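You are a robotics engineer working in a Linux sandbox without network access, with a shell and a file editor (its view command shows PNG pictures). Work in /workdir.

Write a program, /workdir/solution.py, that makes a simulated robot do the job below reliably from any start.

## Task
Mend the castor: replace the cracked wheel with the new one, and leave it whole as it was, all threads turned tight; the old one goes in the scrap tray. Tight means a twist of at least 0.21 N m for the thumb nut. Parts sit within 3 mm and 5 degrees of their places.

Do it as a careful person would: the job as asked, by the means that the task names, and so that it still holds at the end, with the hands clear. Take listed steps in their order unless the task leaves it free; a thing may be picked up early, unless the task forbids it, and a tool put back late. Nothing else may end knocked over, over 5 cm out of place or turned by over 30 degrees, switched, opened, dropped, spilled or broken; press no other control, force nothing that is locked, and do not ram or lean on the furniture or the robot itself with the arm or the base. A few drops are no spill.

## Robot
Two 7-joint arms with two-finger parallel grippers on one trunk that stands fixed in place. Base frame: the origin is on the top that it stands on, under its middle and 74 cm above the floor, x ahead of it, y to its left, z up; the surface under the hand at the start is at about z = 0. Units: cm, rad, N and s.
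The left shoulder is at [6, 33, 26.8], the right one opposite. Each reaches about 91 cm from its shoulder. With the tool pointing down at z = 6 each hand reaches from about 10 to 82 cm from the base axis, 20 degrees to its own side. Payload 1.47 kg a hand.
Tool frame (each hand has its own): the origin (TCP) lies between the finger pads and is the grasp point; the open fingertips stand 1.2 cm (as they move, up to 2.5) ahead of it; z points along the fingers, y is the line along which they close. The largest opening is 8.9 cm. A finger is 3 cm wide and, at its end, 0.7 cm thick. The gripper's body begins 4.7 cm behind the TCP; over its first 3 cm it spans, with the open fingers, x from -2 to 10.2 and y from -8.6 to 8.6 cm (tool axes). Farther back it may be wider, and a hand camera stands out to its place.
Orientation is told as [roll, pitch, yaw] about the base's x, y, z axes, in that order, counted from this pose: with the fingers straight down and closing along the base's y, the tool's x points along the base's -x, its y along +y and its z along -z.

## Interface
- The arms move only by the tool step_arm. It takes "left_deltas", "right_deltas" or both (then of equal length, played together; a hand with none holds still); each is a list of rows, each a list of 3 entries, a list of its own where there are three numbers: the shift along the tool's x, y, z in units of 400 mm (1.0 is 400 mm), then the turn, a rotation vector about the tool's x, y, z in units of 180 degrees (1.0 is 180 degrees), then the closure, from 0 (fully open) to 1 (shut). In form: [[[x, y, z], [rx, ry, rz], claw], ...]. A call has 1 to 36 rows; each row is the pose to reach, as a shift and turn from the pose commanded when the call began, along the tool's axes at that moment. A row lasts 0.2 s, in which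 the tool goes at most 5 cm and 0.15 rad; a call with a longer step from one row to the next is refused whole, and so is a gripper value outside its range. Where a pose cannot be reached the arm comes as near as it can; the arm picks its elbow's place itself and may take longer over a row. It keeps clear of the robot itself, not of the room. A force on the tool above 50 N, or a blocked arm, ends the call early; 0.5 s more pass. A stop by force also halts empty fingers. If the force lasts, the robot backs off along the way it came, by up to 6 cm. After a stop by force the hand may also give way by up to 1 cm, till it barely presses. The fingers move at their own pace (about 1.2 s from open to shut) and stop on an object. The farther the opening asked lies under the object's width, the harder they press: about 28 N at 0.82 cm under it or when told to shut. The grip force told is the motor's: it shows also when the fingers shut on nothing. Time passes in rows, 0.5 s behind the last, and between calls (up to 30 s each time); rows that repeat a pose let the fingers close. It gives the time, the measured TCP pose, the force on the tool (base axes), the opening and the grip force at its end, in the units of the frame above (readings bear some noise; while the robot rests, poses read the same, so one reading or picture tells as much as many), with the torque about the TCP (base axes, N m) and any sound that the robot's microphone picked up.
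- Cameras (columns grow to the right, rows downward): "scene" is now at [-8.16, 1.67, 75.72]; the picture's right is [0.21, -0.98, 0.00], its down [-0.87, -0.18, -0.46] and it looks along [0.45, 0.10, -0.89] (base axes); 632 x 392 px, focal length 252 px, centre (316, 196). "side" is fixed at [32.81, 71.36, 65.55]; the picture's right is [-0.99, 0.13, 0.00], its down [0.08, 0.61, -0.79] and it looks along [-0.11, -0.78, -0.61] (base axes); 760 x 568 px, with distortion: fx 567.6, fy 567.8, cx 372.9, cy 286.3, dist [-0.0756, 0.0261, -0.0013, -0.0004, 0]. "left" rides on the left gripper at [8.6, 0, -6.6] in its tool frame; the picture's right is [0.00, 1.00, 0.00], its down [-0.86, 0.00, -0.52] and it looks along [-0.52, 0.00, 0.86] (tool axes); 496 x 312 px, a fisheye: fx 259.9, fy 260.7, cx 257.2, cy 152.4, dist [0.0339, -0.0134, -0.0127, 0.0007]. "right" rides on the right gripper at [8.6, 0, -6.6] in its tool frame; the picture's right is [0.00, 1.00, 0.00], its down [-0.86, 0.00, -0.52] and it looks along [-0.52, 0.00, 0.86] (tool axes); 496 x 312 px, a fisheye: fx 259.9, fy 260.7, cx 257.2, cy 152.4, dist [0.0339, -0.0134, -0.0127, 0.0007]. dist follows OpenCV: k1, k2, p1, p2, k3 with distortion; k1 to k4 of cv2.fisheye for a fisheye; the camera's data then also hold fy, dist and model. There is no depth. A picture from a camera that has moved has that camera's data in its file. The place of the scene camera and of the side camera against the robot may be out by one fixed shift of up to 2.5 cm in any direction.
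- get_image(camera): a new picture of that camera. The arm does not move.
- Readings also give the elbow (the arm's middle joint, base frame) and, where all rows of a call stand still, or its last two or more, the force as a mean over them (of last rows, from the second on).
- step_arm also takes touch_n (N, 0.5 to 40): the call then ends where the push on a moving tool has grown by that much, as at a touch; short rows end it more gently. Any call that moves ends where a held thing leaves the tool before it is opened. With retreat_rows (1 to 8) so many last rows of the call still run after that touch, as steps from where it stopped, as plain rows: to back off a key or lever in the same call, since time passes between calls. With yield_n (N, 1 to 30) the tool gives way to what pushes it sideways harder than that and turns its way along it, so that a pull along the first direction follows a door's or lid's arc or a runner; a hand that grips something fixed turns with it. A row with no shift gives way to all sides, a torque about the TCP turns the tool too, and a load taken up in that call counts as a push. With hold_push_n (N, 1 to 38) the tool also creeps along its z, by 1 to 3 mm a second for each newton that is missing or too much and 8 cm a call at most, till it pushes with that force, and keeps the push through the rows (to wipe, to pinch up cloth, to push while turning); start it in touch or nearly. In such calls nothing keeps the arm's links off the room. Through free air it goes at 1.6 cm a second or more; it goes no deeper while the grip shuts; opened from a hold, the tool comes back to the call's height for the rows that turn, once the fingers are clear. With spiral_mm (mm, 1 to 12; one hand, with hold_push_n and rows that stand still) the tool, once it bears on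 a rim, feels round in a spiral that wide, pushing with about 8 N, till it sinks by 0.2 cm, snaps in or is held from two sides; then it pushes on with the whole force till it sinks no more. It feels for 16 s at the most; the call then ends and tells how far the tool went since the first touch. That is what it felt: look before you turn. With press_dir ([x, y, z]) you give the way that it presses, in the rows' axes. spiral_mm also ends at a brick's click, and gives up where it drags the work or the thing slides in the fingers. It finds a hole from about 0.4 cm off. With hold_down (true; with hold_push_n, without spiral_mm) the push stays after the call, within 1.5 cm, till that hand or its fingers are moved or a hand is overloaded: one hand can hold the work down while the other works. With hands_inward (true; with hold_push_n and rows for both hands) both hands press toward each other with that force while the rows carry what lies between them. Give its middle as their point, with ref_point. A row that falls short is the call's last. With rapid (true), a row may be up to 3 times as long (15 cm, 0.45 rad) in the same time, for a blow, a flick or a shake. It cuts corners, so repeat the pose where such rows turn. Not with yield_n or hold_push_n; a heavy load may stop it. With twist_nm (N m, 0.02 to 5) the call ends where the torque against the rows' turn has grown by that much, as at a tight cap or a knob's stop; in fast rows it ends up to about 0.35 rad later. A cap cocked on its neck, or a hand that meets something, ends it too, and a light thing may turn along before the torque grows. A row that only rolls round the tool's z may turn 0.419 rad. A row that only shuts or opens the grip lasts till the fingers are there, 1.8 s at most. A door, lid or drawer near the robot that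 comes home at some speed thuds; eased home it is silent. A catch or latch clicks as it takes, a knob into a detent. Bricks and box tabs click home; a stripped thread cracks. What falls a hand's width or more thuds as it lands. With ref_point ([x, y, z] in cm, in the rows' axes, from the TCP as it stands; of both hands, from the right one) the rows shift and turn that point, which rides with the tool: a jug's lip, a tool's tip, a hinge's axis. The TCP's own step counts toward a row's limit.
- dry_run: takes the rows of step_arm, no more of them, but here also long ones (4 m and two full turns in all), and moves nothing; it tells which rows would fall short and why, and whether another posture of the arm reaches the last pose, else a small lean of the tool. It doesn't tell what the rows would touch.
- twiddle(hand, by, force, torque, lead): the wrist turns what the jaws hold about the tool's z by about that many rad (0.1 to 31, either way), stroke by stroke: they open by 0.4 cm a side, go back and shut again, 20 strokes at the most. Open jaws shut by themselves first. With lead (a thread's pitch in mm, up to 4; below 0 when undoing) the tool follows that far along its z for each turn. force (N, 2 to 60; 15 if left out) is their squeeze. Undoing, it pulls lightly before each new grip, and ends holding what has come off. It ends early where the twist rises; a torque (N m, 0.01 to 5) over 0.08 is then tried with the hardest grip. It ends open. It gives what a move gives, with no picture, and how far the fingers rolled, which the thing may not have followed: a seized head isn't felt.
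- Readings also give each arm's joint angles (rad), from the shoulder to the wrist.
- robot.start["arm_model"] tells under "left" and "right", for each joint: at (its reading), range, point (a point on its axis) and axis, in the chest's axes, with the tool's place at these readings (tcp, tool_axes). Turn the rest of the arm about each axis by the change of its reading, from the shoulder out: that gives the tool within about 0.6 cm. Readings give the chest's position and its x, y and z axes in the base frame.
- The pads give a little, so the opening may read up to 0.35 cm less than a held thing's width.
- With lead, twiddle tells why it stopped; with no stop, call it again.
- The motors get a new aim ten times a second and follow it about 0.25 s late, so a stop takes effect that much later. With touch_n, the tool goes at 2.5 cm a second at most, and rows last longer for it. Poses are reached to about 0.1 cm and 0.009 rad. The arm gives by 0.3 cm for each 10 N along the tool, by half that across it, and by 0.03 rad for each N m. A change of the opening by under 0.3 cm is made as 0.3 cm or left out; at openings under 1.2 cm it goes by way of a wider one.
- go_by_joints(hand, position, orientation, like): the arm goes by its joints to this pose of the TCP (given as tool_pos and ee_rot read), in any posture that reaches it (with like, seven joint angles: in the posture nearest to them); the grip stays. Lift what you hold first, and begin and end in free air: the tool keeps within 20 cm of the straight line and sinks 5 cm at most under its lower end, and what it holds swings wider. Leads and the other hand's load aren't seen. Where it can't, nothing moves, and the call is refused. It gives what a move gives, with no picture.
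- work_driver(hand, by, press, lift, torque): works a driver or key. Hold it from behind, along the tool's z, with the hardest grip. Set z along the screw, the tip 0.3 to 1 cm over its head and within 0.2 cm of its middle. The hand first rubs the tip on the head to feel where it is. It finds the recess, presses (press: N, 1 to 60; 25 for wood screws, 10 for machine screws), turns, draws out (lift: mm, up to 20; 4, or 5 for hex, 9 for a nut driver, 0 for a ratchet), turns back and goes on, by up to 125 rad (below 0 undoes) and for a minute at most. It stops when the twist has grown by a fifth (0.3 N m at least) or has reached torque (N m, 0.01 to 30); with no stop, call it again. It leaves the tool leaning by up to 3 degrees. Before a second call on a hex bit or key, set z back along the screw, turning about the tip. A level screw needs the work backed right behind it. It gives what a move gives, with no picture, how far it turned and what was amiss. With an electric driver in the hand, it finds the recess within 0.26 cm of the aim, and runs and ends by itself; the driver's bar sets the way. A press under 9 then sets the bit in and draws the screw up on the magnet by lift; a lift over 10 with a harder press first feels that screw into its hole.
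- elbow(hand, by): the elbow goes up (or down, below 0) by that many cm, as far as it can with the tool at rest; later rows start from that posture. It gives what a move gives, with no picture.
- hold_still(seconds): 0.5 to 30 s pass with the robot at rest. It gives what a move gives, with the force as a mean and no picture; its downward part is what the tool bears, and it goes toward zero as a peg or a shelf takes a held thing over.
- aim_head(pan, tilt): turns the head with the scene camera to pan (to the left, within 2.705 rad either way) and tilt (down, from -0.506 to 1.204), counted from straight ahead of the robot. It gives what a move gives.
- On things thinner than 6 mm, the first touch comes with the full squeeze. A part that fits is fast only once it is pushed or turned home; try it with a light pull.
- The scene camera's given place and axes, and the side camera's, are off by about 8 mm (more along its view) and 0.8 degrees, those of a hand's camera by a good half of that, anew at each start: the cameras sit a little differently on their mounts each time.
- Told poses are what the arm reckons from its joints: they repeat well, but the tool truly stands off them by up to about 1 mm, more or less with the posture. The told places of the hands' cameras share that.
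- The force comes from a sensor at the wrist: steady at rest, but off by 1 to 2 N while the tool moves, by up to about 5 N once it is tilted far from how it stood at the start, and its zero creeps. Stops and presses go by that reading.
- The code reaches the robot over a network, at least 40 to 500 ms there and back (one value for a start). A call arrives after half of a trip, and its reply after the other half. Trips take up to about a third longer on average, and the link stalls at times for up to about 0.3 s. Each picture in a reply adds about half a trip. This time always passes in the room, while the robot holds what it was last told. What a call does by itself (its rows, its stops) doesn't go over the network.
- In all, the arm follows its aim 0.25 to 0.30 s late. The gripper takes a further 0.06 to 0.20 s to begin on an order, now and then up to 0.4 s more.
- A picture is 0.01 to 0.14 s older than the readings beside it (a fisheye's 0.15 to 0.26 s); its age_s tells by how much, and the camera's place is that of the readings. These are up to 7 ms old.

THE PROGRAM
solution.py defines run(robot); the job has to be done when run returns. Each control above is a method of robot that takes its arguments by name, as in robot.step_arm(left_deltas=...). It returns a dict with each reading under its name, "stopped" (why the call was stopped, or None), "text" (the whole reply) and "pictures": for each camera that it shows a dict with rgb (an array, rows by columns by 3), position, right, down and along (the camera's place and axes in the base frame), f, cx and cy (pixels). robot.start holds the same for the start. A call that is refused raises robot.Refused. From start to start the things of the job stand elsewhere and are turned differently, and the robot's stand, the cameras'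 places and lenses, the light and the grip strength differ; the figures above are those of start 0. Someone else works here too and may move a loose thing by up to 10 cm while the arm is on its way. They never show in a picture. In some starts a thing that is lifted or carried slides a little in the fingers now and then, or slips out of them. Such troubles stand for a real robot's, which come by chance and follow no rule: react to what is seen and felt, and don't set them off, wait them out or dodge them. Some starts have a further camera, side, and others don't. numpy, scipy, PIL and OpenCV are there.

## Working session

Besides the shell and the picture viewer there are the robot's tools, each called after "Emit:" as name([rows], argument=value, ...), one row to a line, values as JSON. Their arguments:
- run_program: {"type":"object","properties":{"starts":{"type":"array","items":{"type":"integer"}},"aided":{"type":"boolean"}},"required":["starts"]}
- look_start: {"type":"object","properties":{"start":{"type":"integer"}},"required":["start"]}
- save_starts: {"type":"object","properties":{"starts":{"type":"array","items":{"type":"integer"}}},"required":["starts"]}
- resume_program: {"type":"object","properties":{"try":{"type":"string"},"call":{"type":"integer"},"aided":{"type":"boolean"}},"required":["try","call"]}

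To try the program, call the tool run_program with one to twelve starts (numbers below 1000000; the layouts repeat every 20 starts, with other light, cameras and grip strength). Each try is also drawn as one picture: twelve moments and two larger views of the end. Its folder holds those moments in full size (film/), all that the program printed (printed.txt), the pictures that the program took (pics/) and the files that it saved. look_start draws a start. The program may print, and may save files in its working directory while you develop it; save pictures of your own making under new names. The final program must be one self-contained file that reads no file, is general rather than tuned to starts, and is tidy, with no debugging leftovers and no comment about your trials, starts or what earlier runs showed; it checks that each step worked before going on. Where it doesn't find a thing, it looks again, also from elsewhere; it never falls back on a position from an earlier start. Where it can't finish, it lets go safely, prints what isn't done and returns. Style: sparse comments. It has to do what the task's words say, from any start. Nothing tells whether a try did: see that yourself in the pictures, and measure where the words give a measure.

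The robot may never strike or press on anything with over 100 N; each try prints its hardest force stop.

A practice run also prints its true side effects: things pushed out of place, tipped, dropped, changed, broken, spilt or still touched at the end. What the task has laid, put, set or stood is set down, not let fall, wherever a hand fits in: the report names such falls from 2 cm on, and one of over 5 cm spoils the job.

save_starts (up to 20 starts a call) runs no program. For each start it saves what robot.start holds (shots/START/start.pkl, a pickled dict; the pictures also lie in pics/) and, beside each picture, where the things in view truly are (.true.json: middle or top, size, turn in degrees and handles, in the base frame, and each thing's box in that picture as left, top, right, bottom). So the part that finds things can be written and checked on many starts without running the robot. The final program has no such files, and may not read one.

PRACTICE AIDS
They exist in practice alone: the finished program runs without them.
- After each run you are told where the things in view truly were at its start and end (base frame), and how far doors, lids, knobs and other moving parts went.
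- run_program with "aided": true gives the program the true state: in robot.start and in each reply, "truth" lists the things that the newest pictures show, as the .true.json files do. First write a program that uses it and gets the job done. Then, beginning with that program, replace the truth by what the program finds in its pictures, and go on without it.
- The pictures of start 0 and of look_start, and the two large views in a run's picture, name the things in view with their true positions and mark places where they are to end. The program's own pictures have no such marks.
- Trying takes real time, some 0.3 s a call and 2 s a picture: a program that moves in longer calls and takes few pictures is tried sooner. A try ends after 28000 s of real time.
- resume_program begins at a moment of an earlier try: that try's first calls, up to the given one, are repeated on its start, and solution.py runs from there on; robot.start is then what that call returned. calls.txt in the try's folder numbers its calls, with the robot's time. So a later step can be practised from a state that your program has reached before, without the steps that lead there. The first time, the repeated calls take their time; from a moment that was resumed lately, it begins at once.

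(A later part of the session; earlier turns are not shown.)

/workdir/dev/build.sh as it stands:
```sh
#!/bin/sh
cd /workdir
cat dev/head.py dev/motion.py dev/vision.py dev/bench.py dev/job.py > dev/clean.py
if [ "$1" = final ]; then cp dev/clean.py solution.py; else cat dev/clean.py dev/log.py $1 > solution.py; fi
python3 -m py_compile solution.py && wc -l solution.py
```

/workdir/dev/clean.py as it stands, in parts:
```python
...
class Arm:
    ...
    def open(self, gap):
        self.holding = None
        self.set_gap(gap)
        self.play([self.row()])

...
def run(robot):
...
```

```bash
cd /workdir; cat > /tmp/sheet.py <<'E'
import sys,glob,cv2,numpy as np,os
def sheet(run, calls, out):
    fs=sorted(glob.glob(f'runs/{run}/pics/*_left.png'))
    nums=[int(os.path.basename(f)[:3]) for f in fs]
    ims=[]
    for c in calls:
        k=min(range(len(fs)),key=lambda i:abs(nums[i]-c-2))
        im=cv2.imread(fs[k]); im=cv2.resize(im,(397,250))
        cv2.putText(im,f'{run[9:]} #{c}',(4,16),0,0.55,(0,255,255),2)
        ims.append(im)
    return ims
rows=[]
rows+=sheet('037_start100',[304,374,377,386],0)
rows+=sheet('037_start201',[199,227,230,239],0)
rows+=sheet('037_start605',[147,159,162,175],0)
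rows+=sheet('037_start1109',[57,60,81,106],0)
cv2.imwrite('/tmp/s1.png',np.vstack([np.hstack(rows[i:i+4]) for i in range(0,len(rows),4)]))
rows=[]
rows+=sheet('037_start706',[211,217,233,245],0)
rows+=sheet('037_start706',[261,286,298,322],0)
rows+=sheet('037_start706',[404,416,428,446],0)
rows+=sheet('037_start908',[150,153,162,182],0)
rows+=sheet('037_start908',[242,245,258,282],0)
cv2.imwrite('/tmp/s2.png',np.vstack([np.hstack(rows[i:i+4]) for i in range(0,len(rows),4)]))
E
python3 /tmp/sheet.py; ls runs/037_start706/pics | grep left.png | tr '\n' ' '
```

```text
000_left.png 009_left.png 011_left.png 014_left.png 017_left.png 020_left.png 023_left.png 025_left.png 028_left.png 030_left.png 033_left.png 176_left.png 191_left.png 195_left.png 226_left.png 250_left.png 256_left.png 259_left.png 263_left.png 266_left.png 269_left.png 273_left.png 276_left.png 279_left.png 283_left.png 286_left.png 289_left.png 292_left.png 295_left.png 303_left.png 306_left.png 309_left.png 312_left.png 316_left.png 330_left.png 333_left.png 336_left.png 339_left.png 342_left.png 345_left.png 348_left.png 352_left.png 355_left.png 358_left.png 361_left.png 364_left.png 367_left.png 454_left.png 466_left.png 469_left.png 473_left.png 476_left.png 479_left.png 482_left.png 485_left.png 488_left.png 498_left.png 501_left.png 504_left.png 507_left.png 510_left.png 
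```

View /tmp/s1.png

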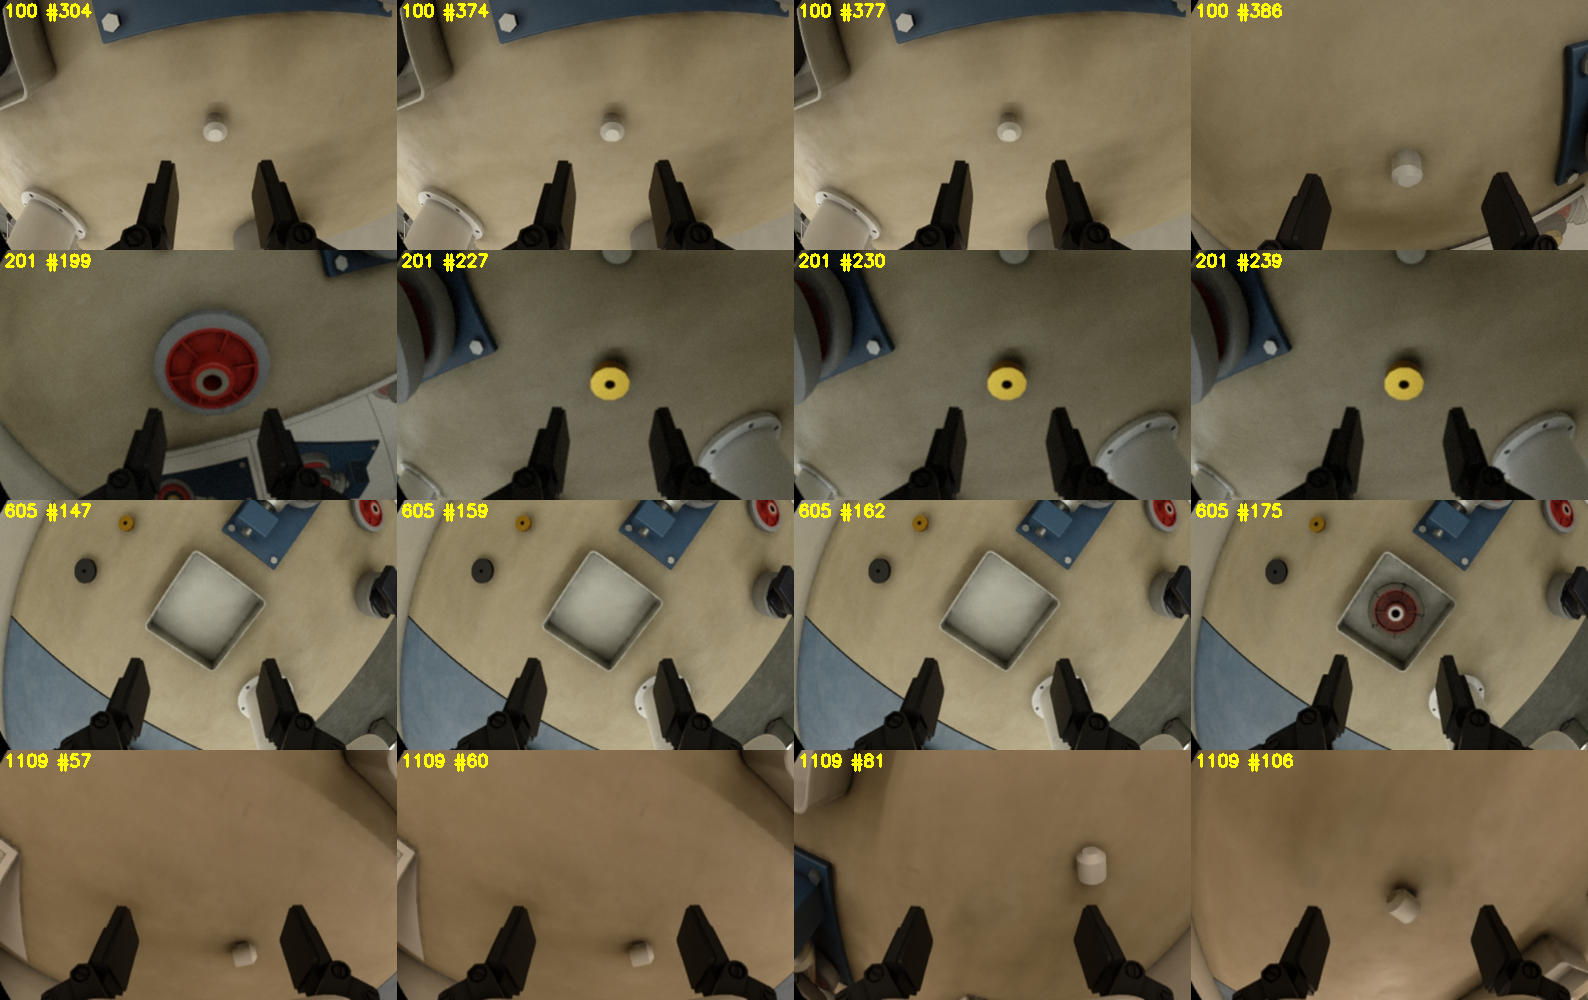

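View /tmp/s2.png

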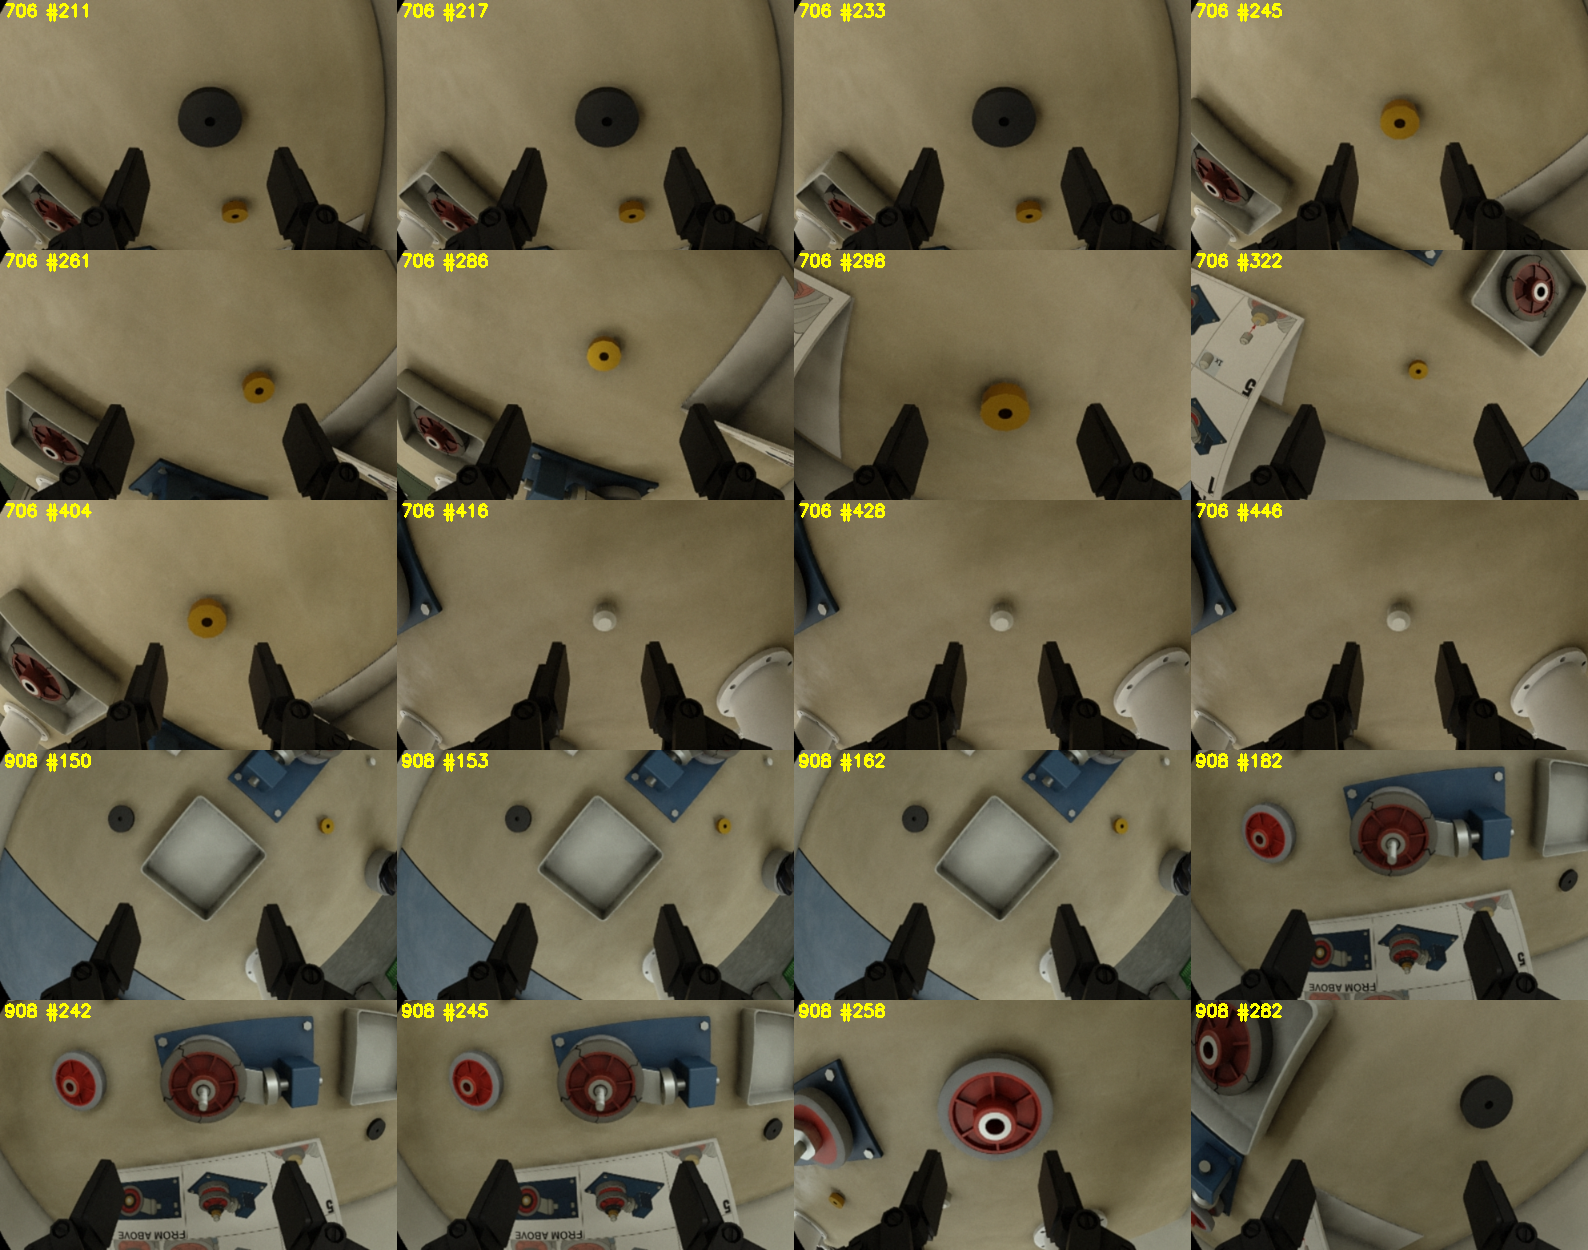

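```bash
cd /workdir; cat > /tmp/sheet.py <<'E'
import sys,glob,cv2,numpy as np,os
def sheet(run, calls):
    fs=sorted(glob.glob(f'runs/{run}/pics/*_left.png'))[1:]
    cs=[int(l.split()[0]) for l in open(f'runs/{run}/calls.txt') if 'get_image' in l]
    assert len(fs)==len(cs),(len(fs),len(cs))
    ims=[]
    for c in calls:
        im=cv2.imread(fs[cs.index(c)]); im=cv2.resize(im,(397,250))
        cv2.putText(im,f'{run[9:]} #{c}',(4,16),0,0.55,(0,255,255),2)
        ims.append(im)
    return ims
rows=[]
rows+=sheet('037_start100',[304,374,377,386])
rows+=sheet('037_start201',[227,239,258,279])
rows+=sheet('037_start605',[159,162,175,196])
rows+=sheet('037_start1109',[57,81,106,115])
cv2.imwrite('/tmp/s1.png',np.vstack([np.hstack(rows[i:i+4]) for i in range(0,len(rows),4)]))
rows=[]
rows+=sheet('037_start706',[211,217,233,245])
rows+=sheet('037_start706',[261,286,298,322])
rows+=sheet('037_start706',[404,416,428,446])
rows+=sheet('037_start908',[150,162,182,194])
rows+=sheet('037_start908',[242,245,258,282])
cv2.imwrite('/tmp/s2.png',np.vstack([np.hstack(rows[i:i+4]) for i in range(0,len(rows),4)]))
E
python3 /tmp/sheet.py
```

```text
(no output)
```

View /tmp/s1.png

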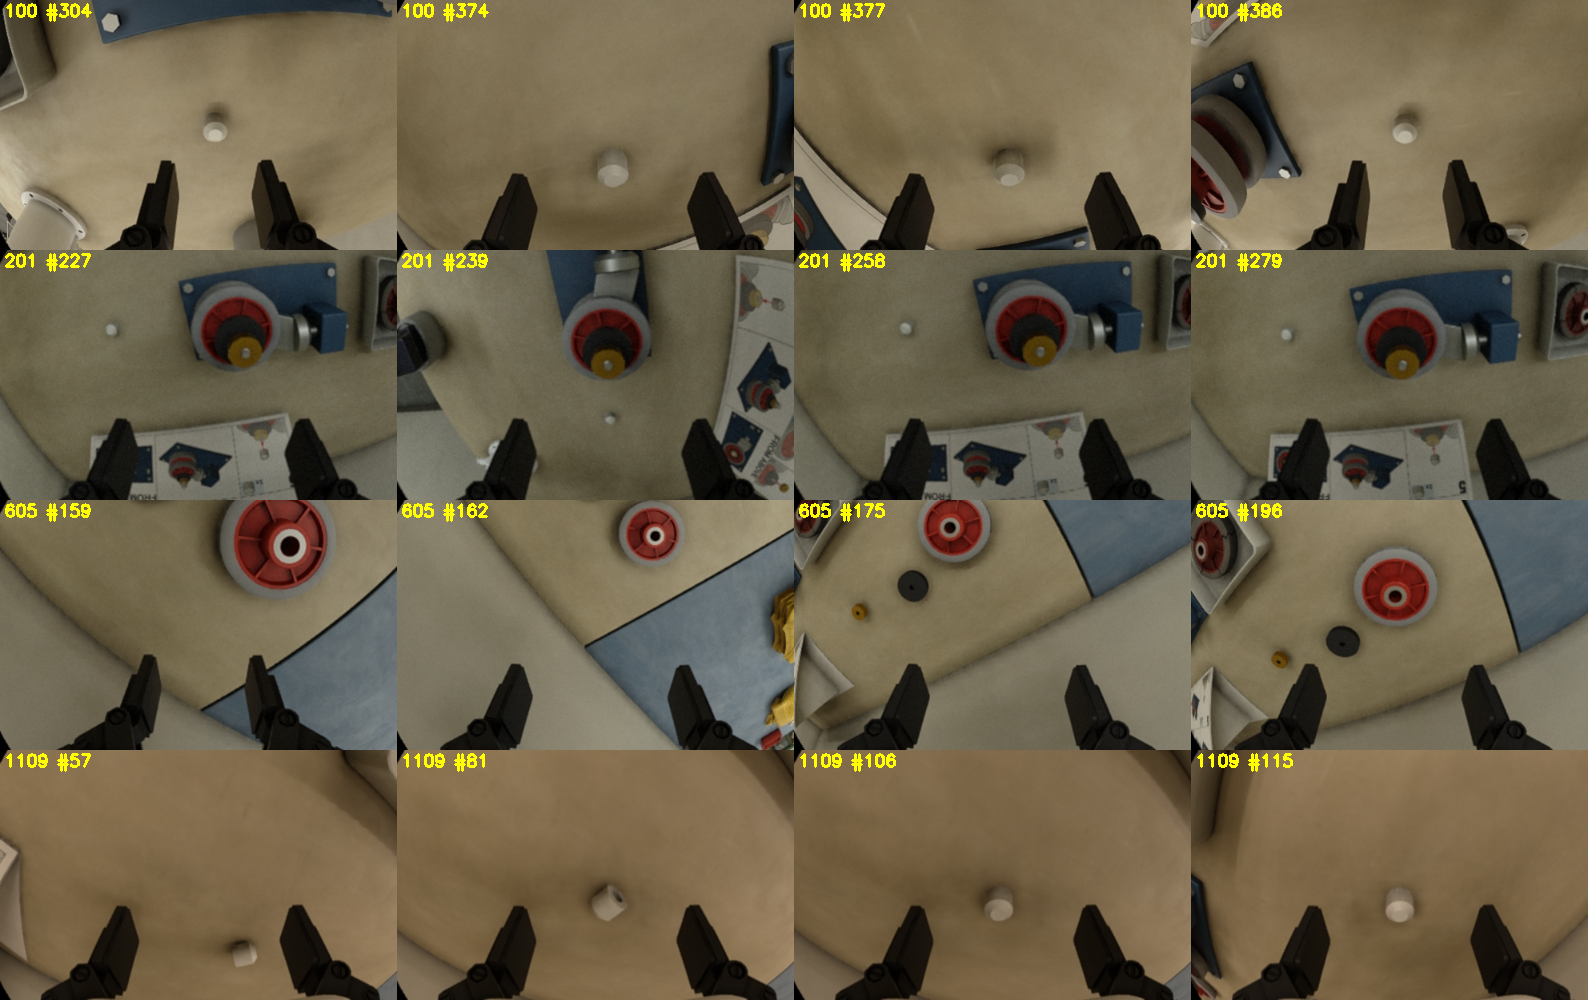

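View /tmp/s2.png

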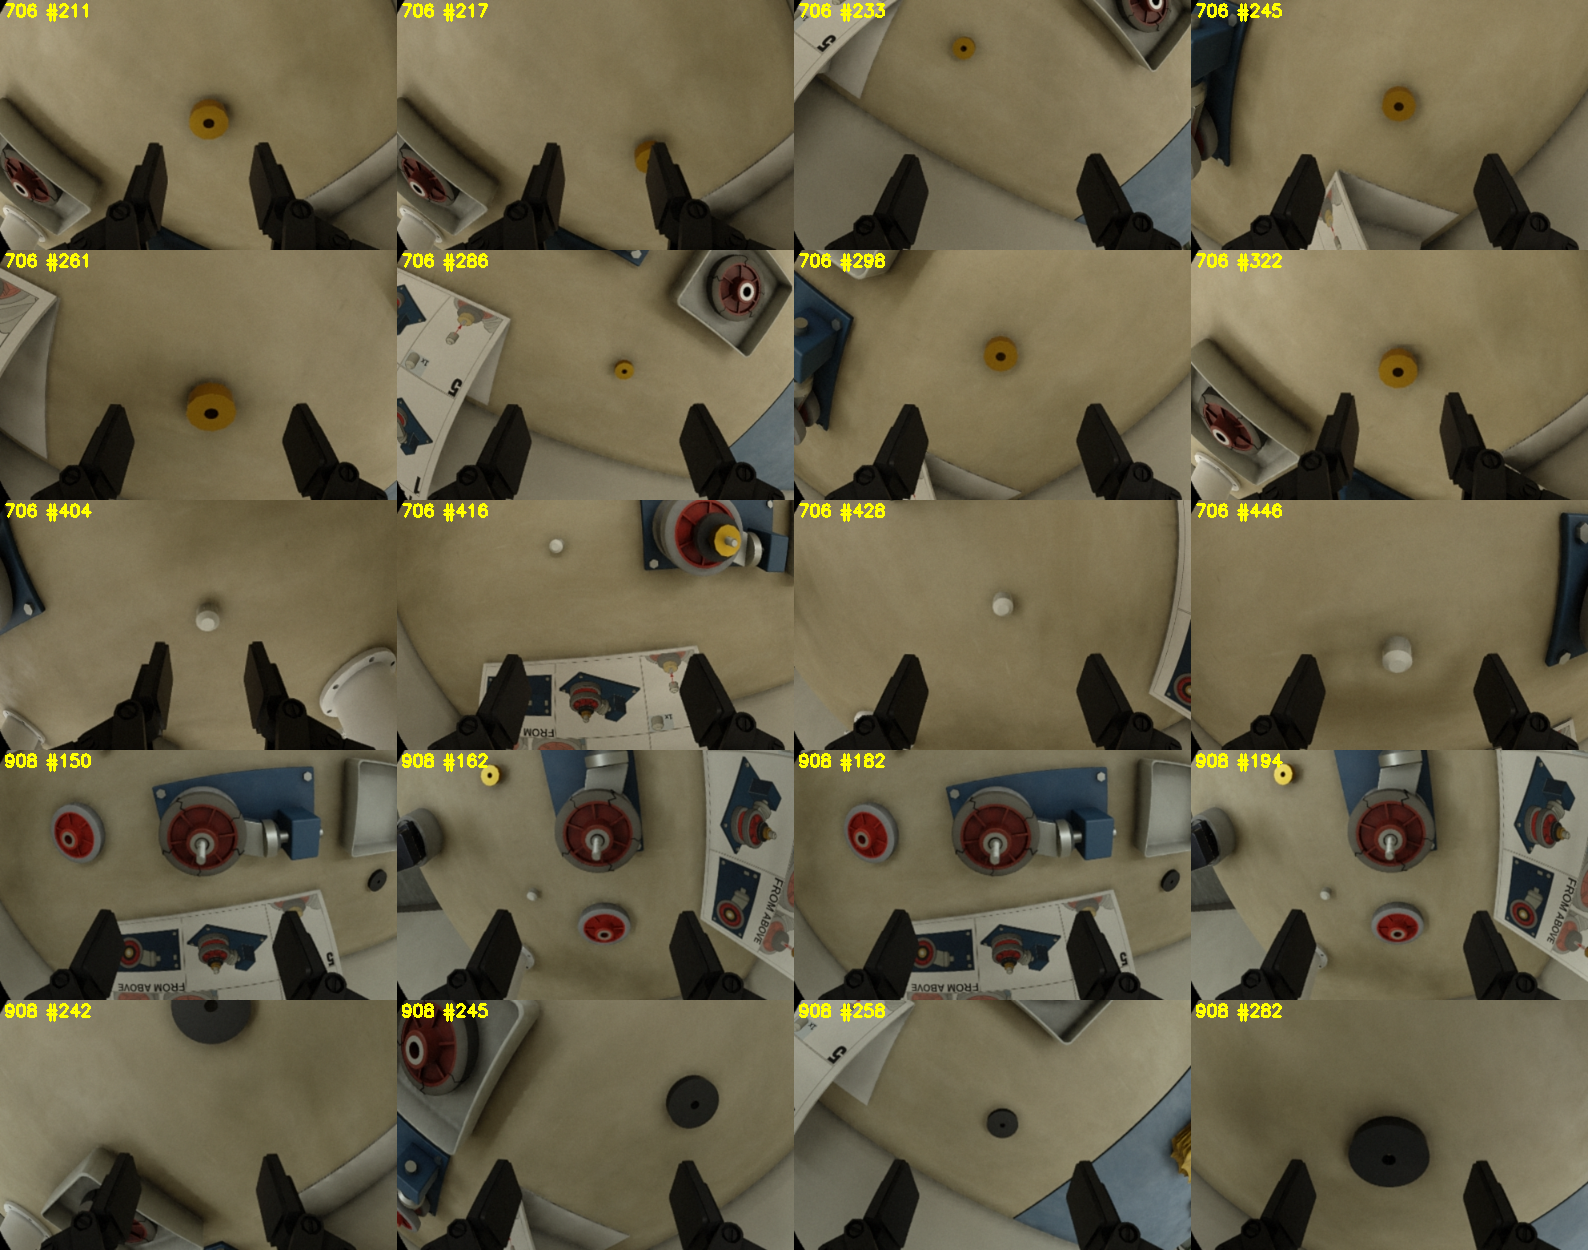

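```bash
cd /workdir; cp solution.py /tmp/final037.py; cat dev/log.py; cat dev/ev.sh; cat /tmp/story.sh; dev/build.sh
```

```text
import pickle, traceback
np.set_printoptions(precision=2, suppress=True, linewidth=200)
SHOTS, DEPTH, CALLS = [], [0], [0]
def NOTE(*a):
    with open('log.txt', 'a') as f: f.write(' '.join(str(x) for x in a) + '\n')
class Proxy:
    def __init__(self, robot): self._r = robot; self.start = robot.start; self.Refused = robot.Refused; self.T = {}; self.last = robot.start
    def __getattr__(self, name):
        fn = getattr(self._r, name)
        def call(**kw):
            CALLS[0] += 1
            try: r = fn(**kw)
            except self.Refused as e: NOTE(f'  [{CALLS[0]}] REFUSED', name, e); raise
            tr = r.get('truth') or []
            ch = ''
            for t in tr:
                if 'centre' in t:
                    key = (t['centre'], t.get('tilt'))
                    if self.T.get(t['name']) != key: ch += f" T:{t['name']}{t['centre']}t{t.get('tilt')}y{t.get('yaw')}"
                    self.T[t['name']] = key
            if name == 'get_image':
                l = self.last
                SHOTS.append(dict(call=CALLS[0], pic={k: v for k, v in r['pictures']['left'].items() if k != 'rgb'}, truth=tr, pos=l['left_tool_pos'], rot=l['left_ee_rot'], gap=l['left_finger_gap']))
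                pickle.dump(SHOTS, open('shots.pkl', 'wb')); NOTE(f'  [{CALLS[0]}] pic {len(SHOTS) - 1}', ch)
            elif name == 'dry_run': NOTE(f'  [{CALLS[0]}] dry', r['text'][:140].replace('\n', ' '))
            else:
                self.last = r
                extra = [l[:150] for l in r['text'].split('\n') if not l.startswith(('left_', 'right_', 'clock', 'chest', 'head pan', 'right joints allow', 'left joints allow', 'taken', 'truth'))]
                rows = kw.get('left_deltas') or []; opts = {k: v for k, v in kw.items() if not k.endswith('deltas')}
                NOTE(f"  [{CALLS[0]}] t={r['clock']:.0f} n={len(rows)} p={r['left_tool_pos']} r={r['left_ee_rot']} F={r['left_contact_force']} Mz={r['left_moment'][2]} gap={r['left_finger_gap']} j7={r['left_joint angles'][6]} j3={r['left_joint angles'][2]} j5={r['left_joint angles'][4]} ez={r['left_elbow'][2]} {opts or ''} {' | '.join(extra)}{ch}")
            return r
        return call
def brief(v):
    if isinstance(v, Part): return v.name
    if isinstance(v, View): return 'view'
    if isinstance(v, (list, tuple)): return '(' + ','.join(brief(x) for x in v) + ')'
    if isinstance(v, float): return f'{v:.2f}'
    return getattr(v, '__name__', None) or str(v)
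def trace(cls, names):
    for n in names:
        def wrap_(fn, n=n):
            def g(self, *a, **k):
                if cls is Job: NOTE('#' * (DEPTH[0] + 1), n, *[brief(x) for x in a])
                DEPTH[0] += 1
                try: v = fn(self, *a, **k)
                except Exception as e:
                    NOTE('!' * DEPTH[0], n, repr(e)); raise
                finally: DEPTH[0] -= 1
                if v is not None and n != 'survey': NOTE('=' * (DEPTH[0] + 1), n, *([brief(x) for x in a[1:2]] if cls is Eye else []), '->', brief(v))
                return v
            return g
        setattr(cls, n, wrap_(getattr(cls, n)))
trace(Job, [n for n, f in vars(Job).items() if callable(f) and n not in ('__init__', 'travel', 'way_to', 'on_axle', 'reaches', 'choose', 'passable', 'best_way')])
trace(Eye, ['find_tray', 'calibrate'])
trace(Bench, ['free_spot'])
_run = run
def run(robot):
    try: _run(Proxy(robot))
    except Exception: NOTE(traceback.format_exc()); raise
#!/bin/sh
for d in /workdir/runs/$1_start*; do echo "== $(basename $d): $(tail -1 $d/printed.txt | cut -c1-50) spirals $(grep -c spiral_mm $d/log.txt) resets $(grep -c go_by_joints $d/calls.txt)"; grep "left the tool\|^!\|REFUSED\|out of reach, appr\|thud\|crack\b\|Error\|leant" $d/log.txt | grep -v "^!!.*left the fingers" | sed -e 's/ r=\[[^]]*\]//' -e 's/; the commanded pose[^T]*/ /' -e 's/ Mz=[^ ]*//' -e 's/ j7=.* ez=[^ ]*//' -e 's/ F=\[[^]]*\]//' -e 's/stopped in row [0-9]* (left hand)//' | uniq | cut -c1-${2:-200}; done
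#!/bin/sh
grep -n -o "^! injected.*\|heard: thud.*\|left the tool.*\|^#* level.*\|^#* turn_part.*\|^=* confirm.*\|^=* grab.*\|^=* inspect.*\|^!!!!* .*Trouble.*\|^!!!!* .*Astray('the.*\|passed its limit.*\|^=* find_tray -> (.*" /workdir/runs/$1/log.txt | sed -e 's/; the commanded pose[^T]*/ /' -e 's/[=#]\+ //' | cut -c1-${2:-120}
1429 solution.py
```

Emit:
run_program(starts=[100,201,605,706,908,1109])

```text
start 100: the program ran to its end; ended at 615 s after 313 calls; force stops 0; side effects: none; picture: runs/038_start100/film.png
truly, at the start (base frame, cm): new wheel middle [30.7, -20.8, 1.8], turned 149.0 degrees; thread guard middle [32.9, -4.9, 9.6], turned -90.0 degrees; thumb nut middle [32.9, -4.9, 10.9], turned -90.0 degrees; axle cap middle [32.9, -4.9, 12.8], turned -90.0 degrees; cracked wheel middle [32.9, -4.9, 7.2], turned -90.0 degrees; castor scrap top [32.9, 25.1, 0.4], turned -90.0 degrees; leaflet middle [55.0, -25.1, 13.3], turned -80.0 degrees; scrap tray middle [32.9, 25.1, 2.0], turned -90.0 degrees
truly, at the end (base frame, cm): new wheel middle [32.9, -4.9, 7.2], turned 104.0 degrees; thread guard middle [33.0, -4.9, 9.6], turned 169.0 degrees; thumb nut middle [32.9, -4.9, 10.9], turned -74.0 degrees; axle cap middle [32.9, -4.9, 12.8], turned -122.0 degrees; cracked wheel middle [32.9, 24.8, 2.2], turned -86.0 degrees; castor scrap top [32.9, 25.1, 0.4], turned -90.0 degrees; leaflet middle [55.0, -25.1, 13.3], turned -80.0 degrees; scrap tray middle [32.9, 25.1, 2.0], turned -90.0 degrees
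The castor is mended.

start 201: the program ran to its end; ended at 1011 s after 535 calls; force stops 0; side effects: none; picture: runs/038_start201/film.png
truly, at the start (base frame, cm): new wheel middle [42.8, -22.9, 1.8], turned -162.0 degrees; thread guard middle [32.9, -4.9, 9.6], turned -90.0 degrees; thumb nut middle [32.9, -4.9, 10.9], turned -90.0 degrees; axle cap middle [32.9, -4.9, 12.8], turned -90.0 degrees; cracked wheel middle [32.9, -4.9, 7.2], turned -90.0 degrees; castor scrap top [32.9, 25.1, 0.4], turned -90.0 degrees; scrap tray middle [32.9, 25.1, 2.0], turned -90.0 degrees; leaflet middle [62.4, -17.5, 13.3], turned -90.0 degrees
truly, at the end (base frame, cm): new wheel middle [32.9, -4.9, 7.2], turned -137.0 degrees; thread guard middle [32.9, -4.9, 9.6], turned -129.0 degrees; thumb nut middle [32.9, -4.9, 10.9], turned -38.0 degrees; axle cap middle [32.9, -4.9, 12.8], turned -67.0 degrees; cracked wheel middle [33.2, 24.7, 2.2], turned -87.0 degrees; castor scrap top [32.9, 25.1, 0.4], turned -90.0 degrees; leaflet middle [62.4, -17.5, 13.3], turned -90.0 degrees; scrap tray middle [32.9, 25.1, 2.0], turned -90.0 degrees
The castor is mended.

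start 605: the program ran to its end; ended at 671 s after 313 calls; force stops 0; side effects: none; picture: runs/038_start605/film.png
truly, at the start (base frame, cm): new wheel middle [11.9, -14.4, 1.8], turned 117.0 degrees; thread guard middle [27.9, -4.9, 9.6], turned -90.0 degrees; thumb nut middle [27.9, -4.9, 10.9], turned -90.0 degrees; axle cap middle [27.9, -4.9, 12.8], turned -90.0 degrees; cracked wheel middle [27.9, -4.9, 7.2], turned -90.0 degrees; castor scrap top [27.9, 25.1, 0.4], turned -90.0 degrees; leaflet middle [50.2, -23.0, 13.3], turned -92.0 degrees; scrap tray middle [27.9, 25.1, 2.0], turned -90.0 degrees
truly, at the end (base frame, cm): new wheel middle [27.9, -4.9, 7.2], turned -40.0 degrees; thread guard middle [27.9, -4.9, 9.6], turned 158.0 degrees; thumb nut middle [27.9, -4.9, 10.9], turned -101.0 degrees; axle cap middle [27.9, -4.9, 12.8], turned -100.0 degrees; cracked wheel middle [28.1, 24.8, 2.2], turned -84.0 degrees; castor scrap top [27.9, 25.1, 0.4], turned -90.0 degrees; leaflet middle [50.2, -23.0, 13.3], turned -92.0 degrees; scrap tray middle [27.9, 25.1, 2.0], turned -90.0 degrees
The castor is mended.

start 706: the program ran to its end; ended at 649 s after 330 calls; force stops 0; side effects: none; picture: runs/038_start706/film.png
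truly, at the start (base frame, cm): new wheel middle [36.8, -16.4, 1.8], turned -138.0 degrees; thread guard middle [32.9, 5.1, 9.6], turned -90.0 degrees; thumb nut middle [32.9, 5.1, 10.9], turned -90.0 degrees; axle cap middle [32.9, 5.1, 12.8], turned -90.0 degrees; cracked wheel middle [32.9, 5.1, 7.2], turned -90.0 degrees; castor scrap top [32.9, 35.1, 0.4], turned -90.0 degrees; leaflet middle [63.3, -12.1, 13.3], turned -90.0 degrees; scrap tray middle [32.9, 35.1, 2.0], turned -90.0 degrees
truly, at the end (base frame, cm): new wheel middle [32.9, 5.1, 7.2], turned -126.0 degrees; thread guard middle [32.8, 5.1, 9.6], turned -147.0 degrees; thumb nut middle [32.9, 5.1, 10.9], turned -47.0 degrees; axle cap middle [32.9, 5.1, 12.8], turned -68.0 degrees; cracked wheel middle [32.7, 35.2, 2.2], turned -96.0 degrees; castor scrap top [32.9, 35.1, 0.4], turned -90.0 degrees; leaflet middle [63.3, -12.1, 13.3], turned -90.0 degrees; scrap tray middle [32.9, 35.1, 2.0], turned -90.0 degrees
The castor is mended.

start 908: the program ran to its end; ended at 659 s after 336 calls; force stops 0; side effects: none; picture: runs/038_start908/film.png
truly, at the start (base frame, cm): new wheel middle [30.6, -24.9, 1.8], turned 114.0 degrees; thread guard middle [32.9, -4.9, 9.6], turned -90.0 degrees; thumb nut middle [32.9, -4.9, 10.9], turned -90.0 degrees; axle cap middle [32.9, -4.9, 12.8], turned -90.0 degrees; cracked wheel middle [32.9, -4.9, 7.2], turned -90.0 degrees; castor scrap top [32.9, 25.1, 0.4], turned -90.0 degrees; leaflet middle [58.7, -6.4, 13.3], turned -88.0 degrees; scrap tray middle [32.9, 25.1, 2.0], turned -90.0 degrees
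truly, at the end (base frame, cm): new wheel middle [33.0, -4.9, 7.2], turned 126.0 degrees; thread guard middle [32.8, -4.9, 9.6], turned -146.0 degrees; thumb nut middle [32.9, -4.9, 10.9], turned -64.0 degrees; axle cap middle [32.9, -4.9, 12.8], turned -76.0 degrees; cracked wheel middle [32.8, 25.2, 2.2], turned -86.0 degrees; castor scrap top [32.9, 25.1, 0.4], turned -90.0 degrees; leaflet middle [58.7, -6.4, 13.3], turned -88.0 degrees; scrap tray middle [32.9, 25.1, 2.0], turned -90.0 degrees
The castor is mended.

start 1109: the program ran to its end; ended at 646 s after 320 calls; force stops 0; side effects: none; picture: runs/038_start1109/film.png
truly, at the start (base frame, cm): new wheel middle [29.8, -26.0, 1.8], turned 66.0 degrees; thread guard middle [32.9, -4.9, 9.6], turned -90.0 degrees; thumb nut middle [32.9, -4.9, 10.9], turned -90.0 degrees; axle cap middle [32.9, -4.9, 12.8], turned -90.0 degrees; cracked wheel middle [32.9, -4.9, 7.2], turned -90.0 degrees; castor scrap top [32.9, 25.1, 0.4], turned -90.0 degrees; scrap tray middle [32.9, 25.1, 2.0], turned -90.0 degrees; leaflet middle [59.3, -23.3, 13.3], turned -101.0 degrees
truly, at the end (base frame, cm): new wheel middle [32.9, -4.8, 7.2], turned 80.0 degrees; thread guard middle [32.9, -4.9, 9.6], turned -134.0 degrees; thumb nut middle [32.9, -4.9, 10.9], turned -41.0 degrees; axle cap middle [32.9, -4.9, 12.8], turned -122.0 degrees; cracked wheel middle [32.9, 24.8, 2.2], turned -91.0 degrees; castor scrap top [32.9, 25.1, 0.4], turned -90.0 degrees; leaflet middle [59.3, -23.3, 13.3], turned -101.0 degrees; scrap tray middle [32.9, 25.1, 2.0], turned -90.0 degrees
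The castor is mended.
```

```bash
cd /workdir; dev/ev.sh 038; for s in 100 201 605 706 908 1109; do echo "== $s"; /tmp/story.sh 038_start$s; grep -B1 "= tighten -> True" runs/038_start$s/log.txt | grep -o "Mz=[^ ]*"; done
```

```text
== 038_start100: The castor is mended. spirals 4 resets 2
== 038_start1109: The castor is mended. spirals 0 resets 2
== 038_start201: The castor is mended. spirals 1 resets 3
  [145] t=293 n=19 p=[46.57, 16.01, 10.28] gap=0.0  : the held thing left the tool 
  [240] t=477 n=16 p=[31.48, -19.89, 5.99] gap=0.0  : the held thing left the tool 
  [375] t=731 n=14 p=[39.9, -15.87, 4.27] gap=0.0  : the held thing left the tool 
== 038_start605: The castor is mended. spirals 1 resets 2
== 038_start706: The castor is mended. spirals 2 resets 2
== 038_start908: The castor is mended. spirals 2 resets 2
== 100
223:find_tray -> (view)
248:find_tray -> (view)
Mz=0.35
== 201
214:find_tray -> (view)
231:left the tool 
232:!!! set_down Astray('the cracked wheel left the fingers')
268:confirm -> ([46.13  8.86],0.04,[-0.  0.  1.])
300:find_tray -> (view)
402:left the tool 
403:!!! slide_on Astray('the nut left the fingers')
441:confirm -> ([ 24.73 -19.34],0.00,[0. 0. 1.])
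461:inspect -> ([ 24.67 -19.33],[0. 0. 1.])
601:left the tool 
602:!!! slide_on Astray('the cap left the fingers')
640:confirm -> ([ 38.14 -17.55],0.00,[0. 0. 1.])
660:inspect -> ([ 38.3  -17.54],[0.26 0.97 0.  ])
674:grab -> True
701:inspect -> ([ 24.93 -22.26],[0. 1. 0.])
702:turn_part cap [ 24.93 -22.26] [0. 1. 0.]
741:inspect -> ([ 24.81 -21.92],[ 0.26 -0.97  0.  ])
742:turn_part cap [ 24.81 -21.92] [ 0.26 -0.97  0.  ]
776:inspect -> ([ 28.58 -22.77],[0. 0. 1.])
Mz=0.35
== 605
211:find_tray -> (view)
236:find_tray -> (view)
Mz=0.4
== 706
224:find_tray -> (view)
252:find_tray -> (view)
Mz=0.41
== 908
228:find_tray -> (view)
254:find_tray -> (view)
Mz=0.35
== 1109
215:find_tray -> (view)
244:find_tray -> (view)
Mz=0.35
```

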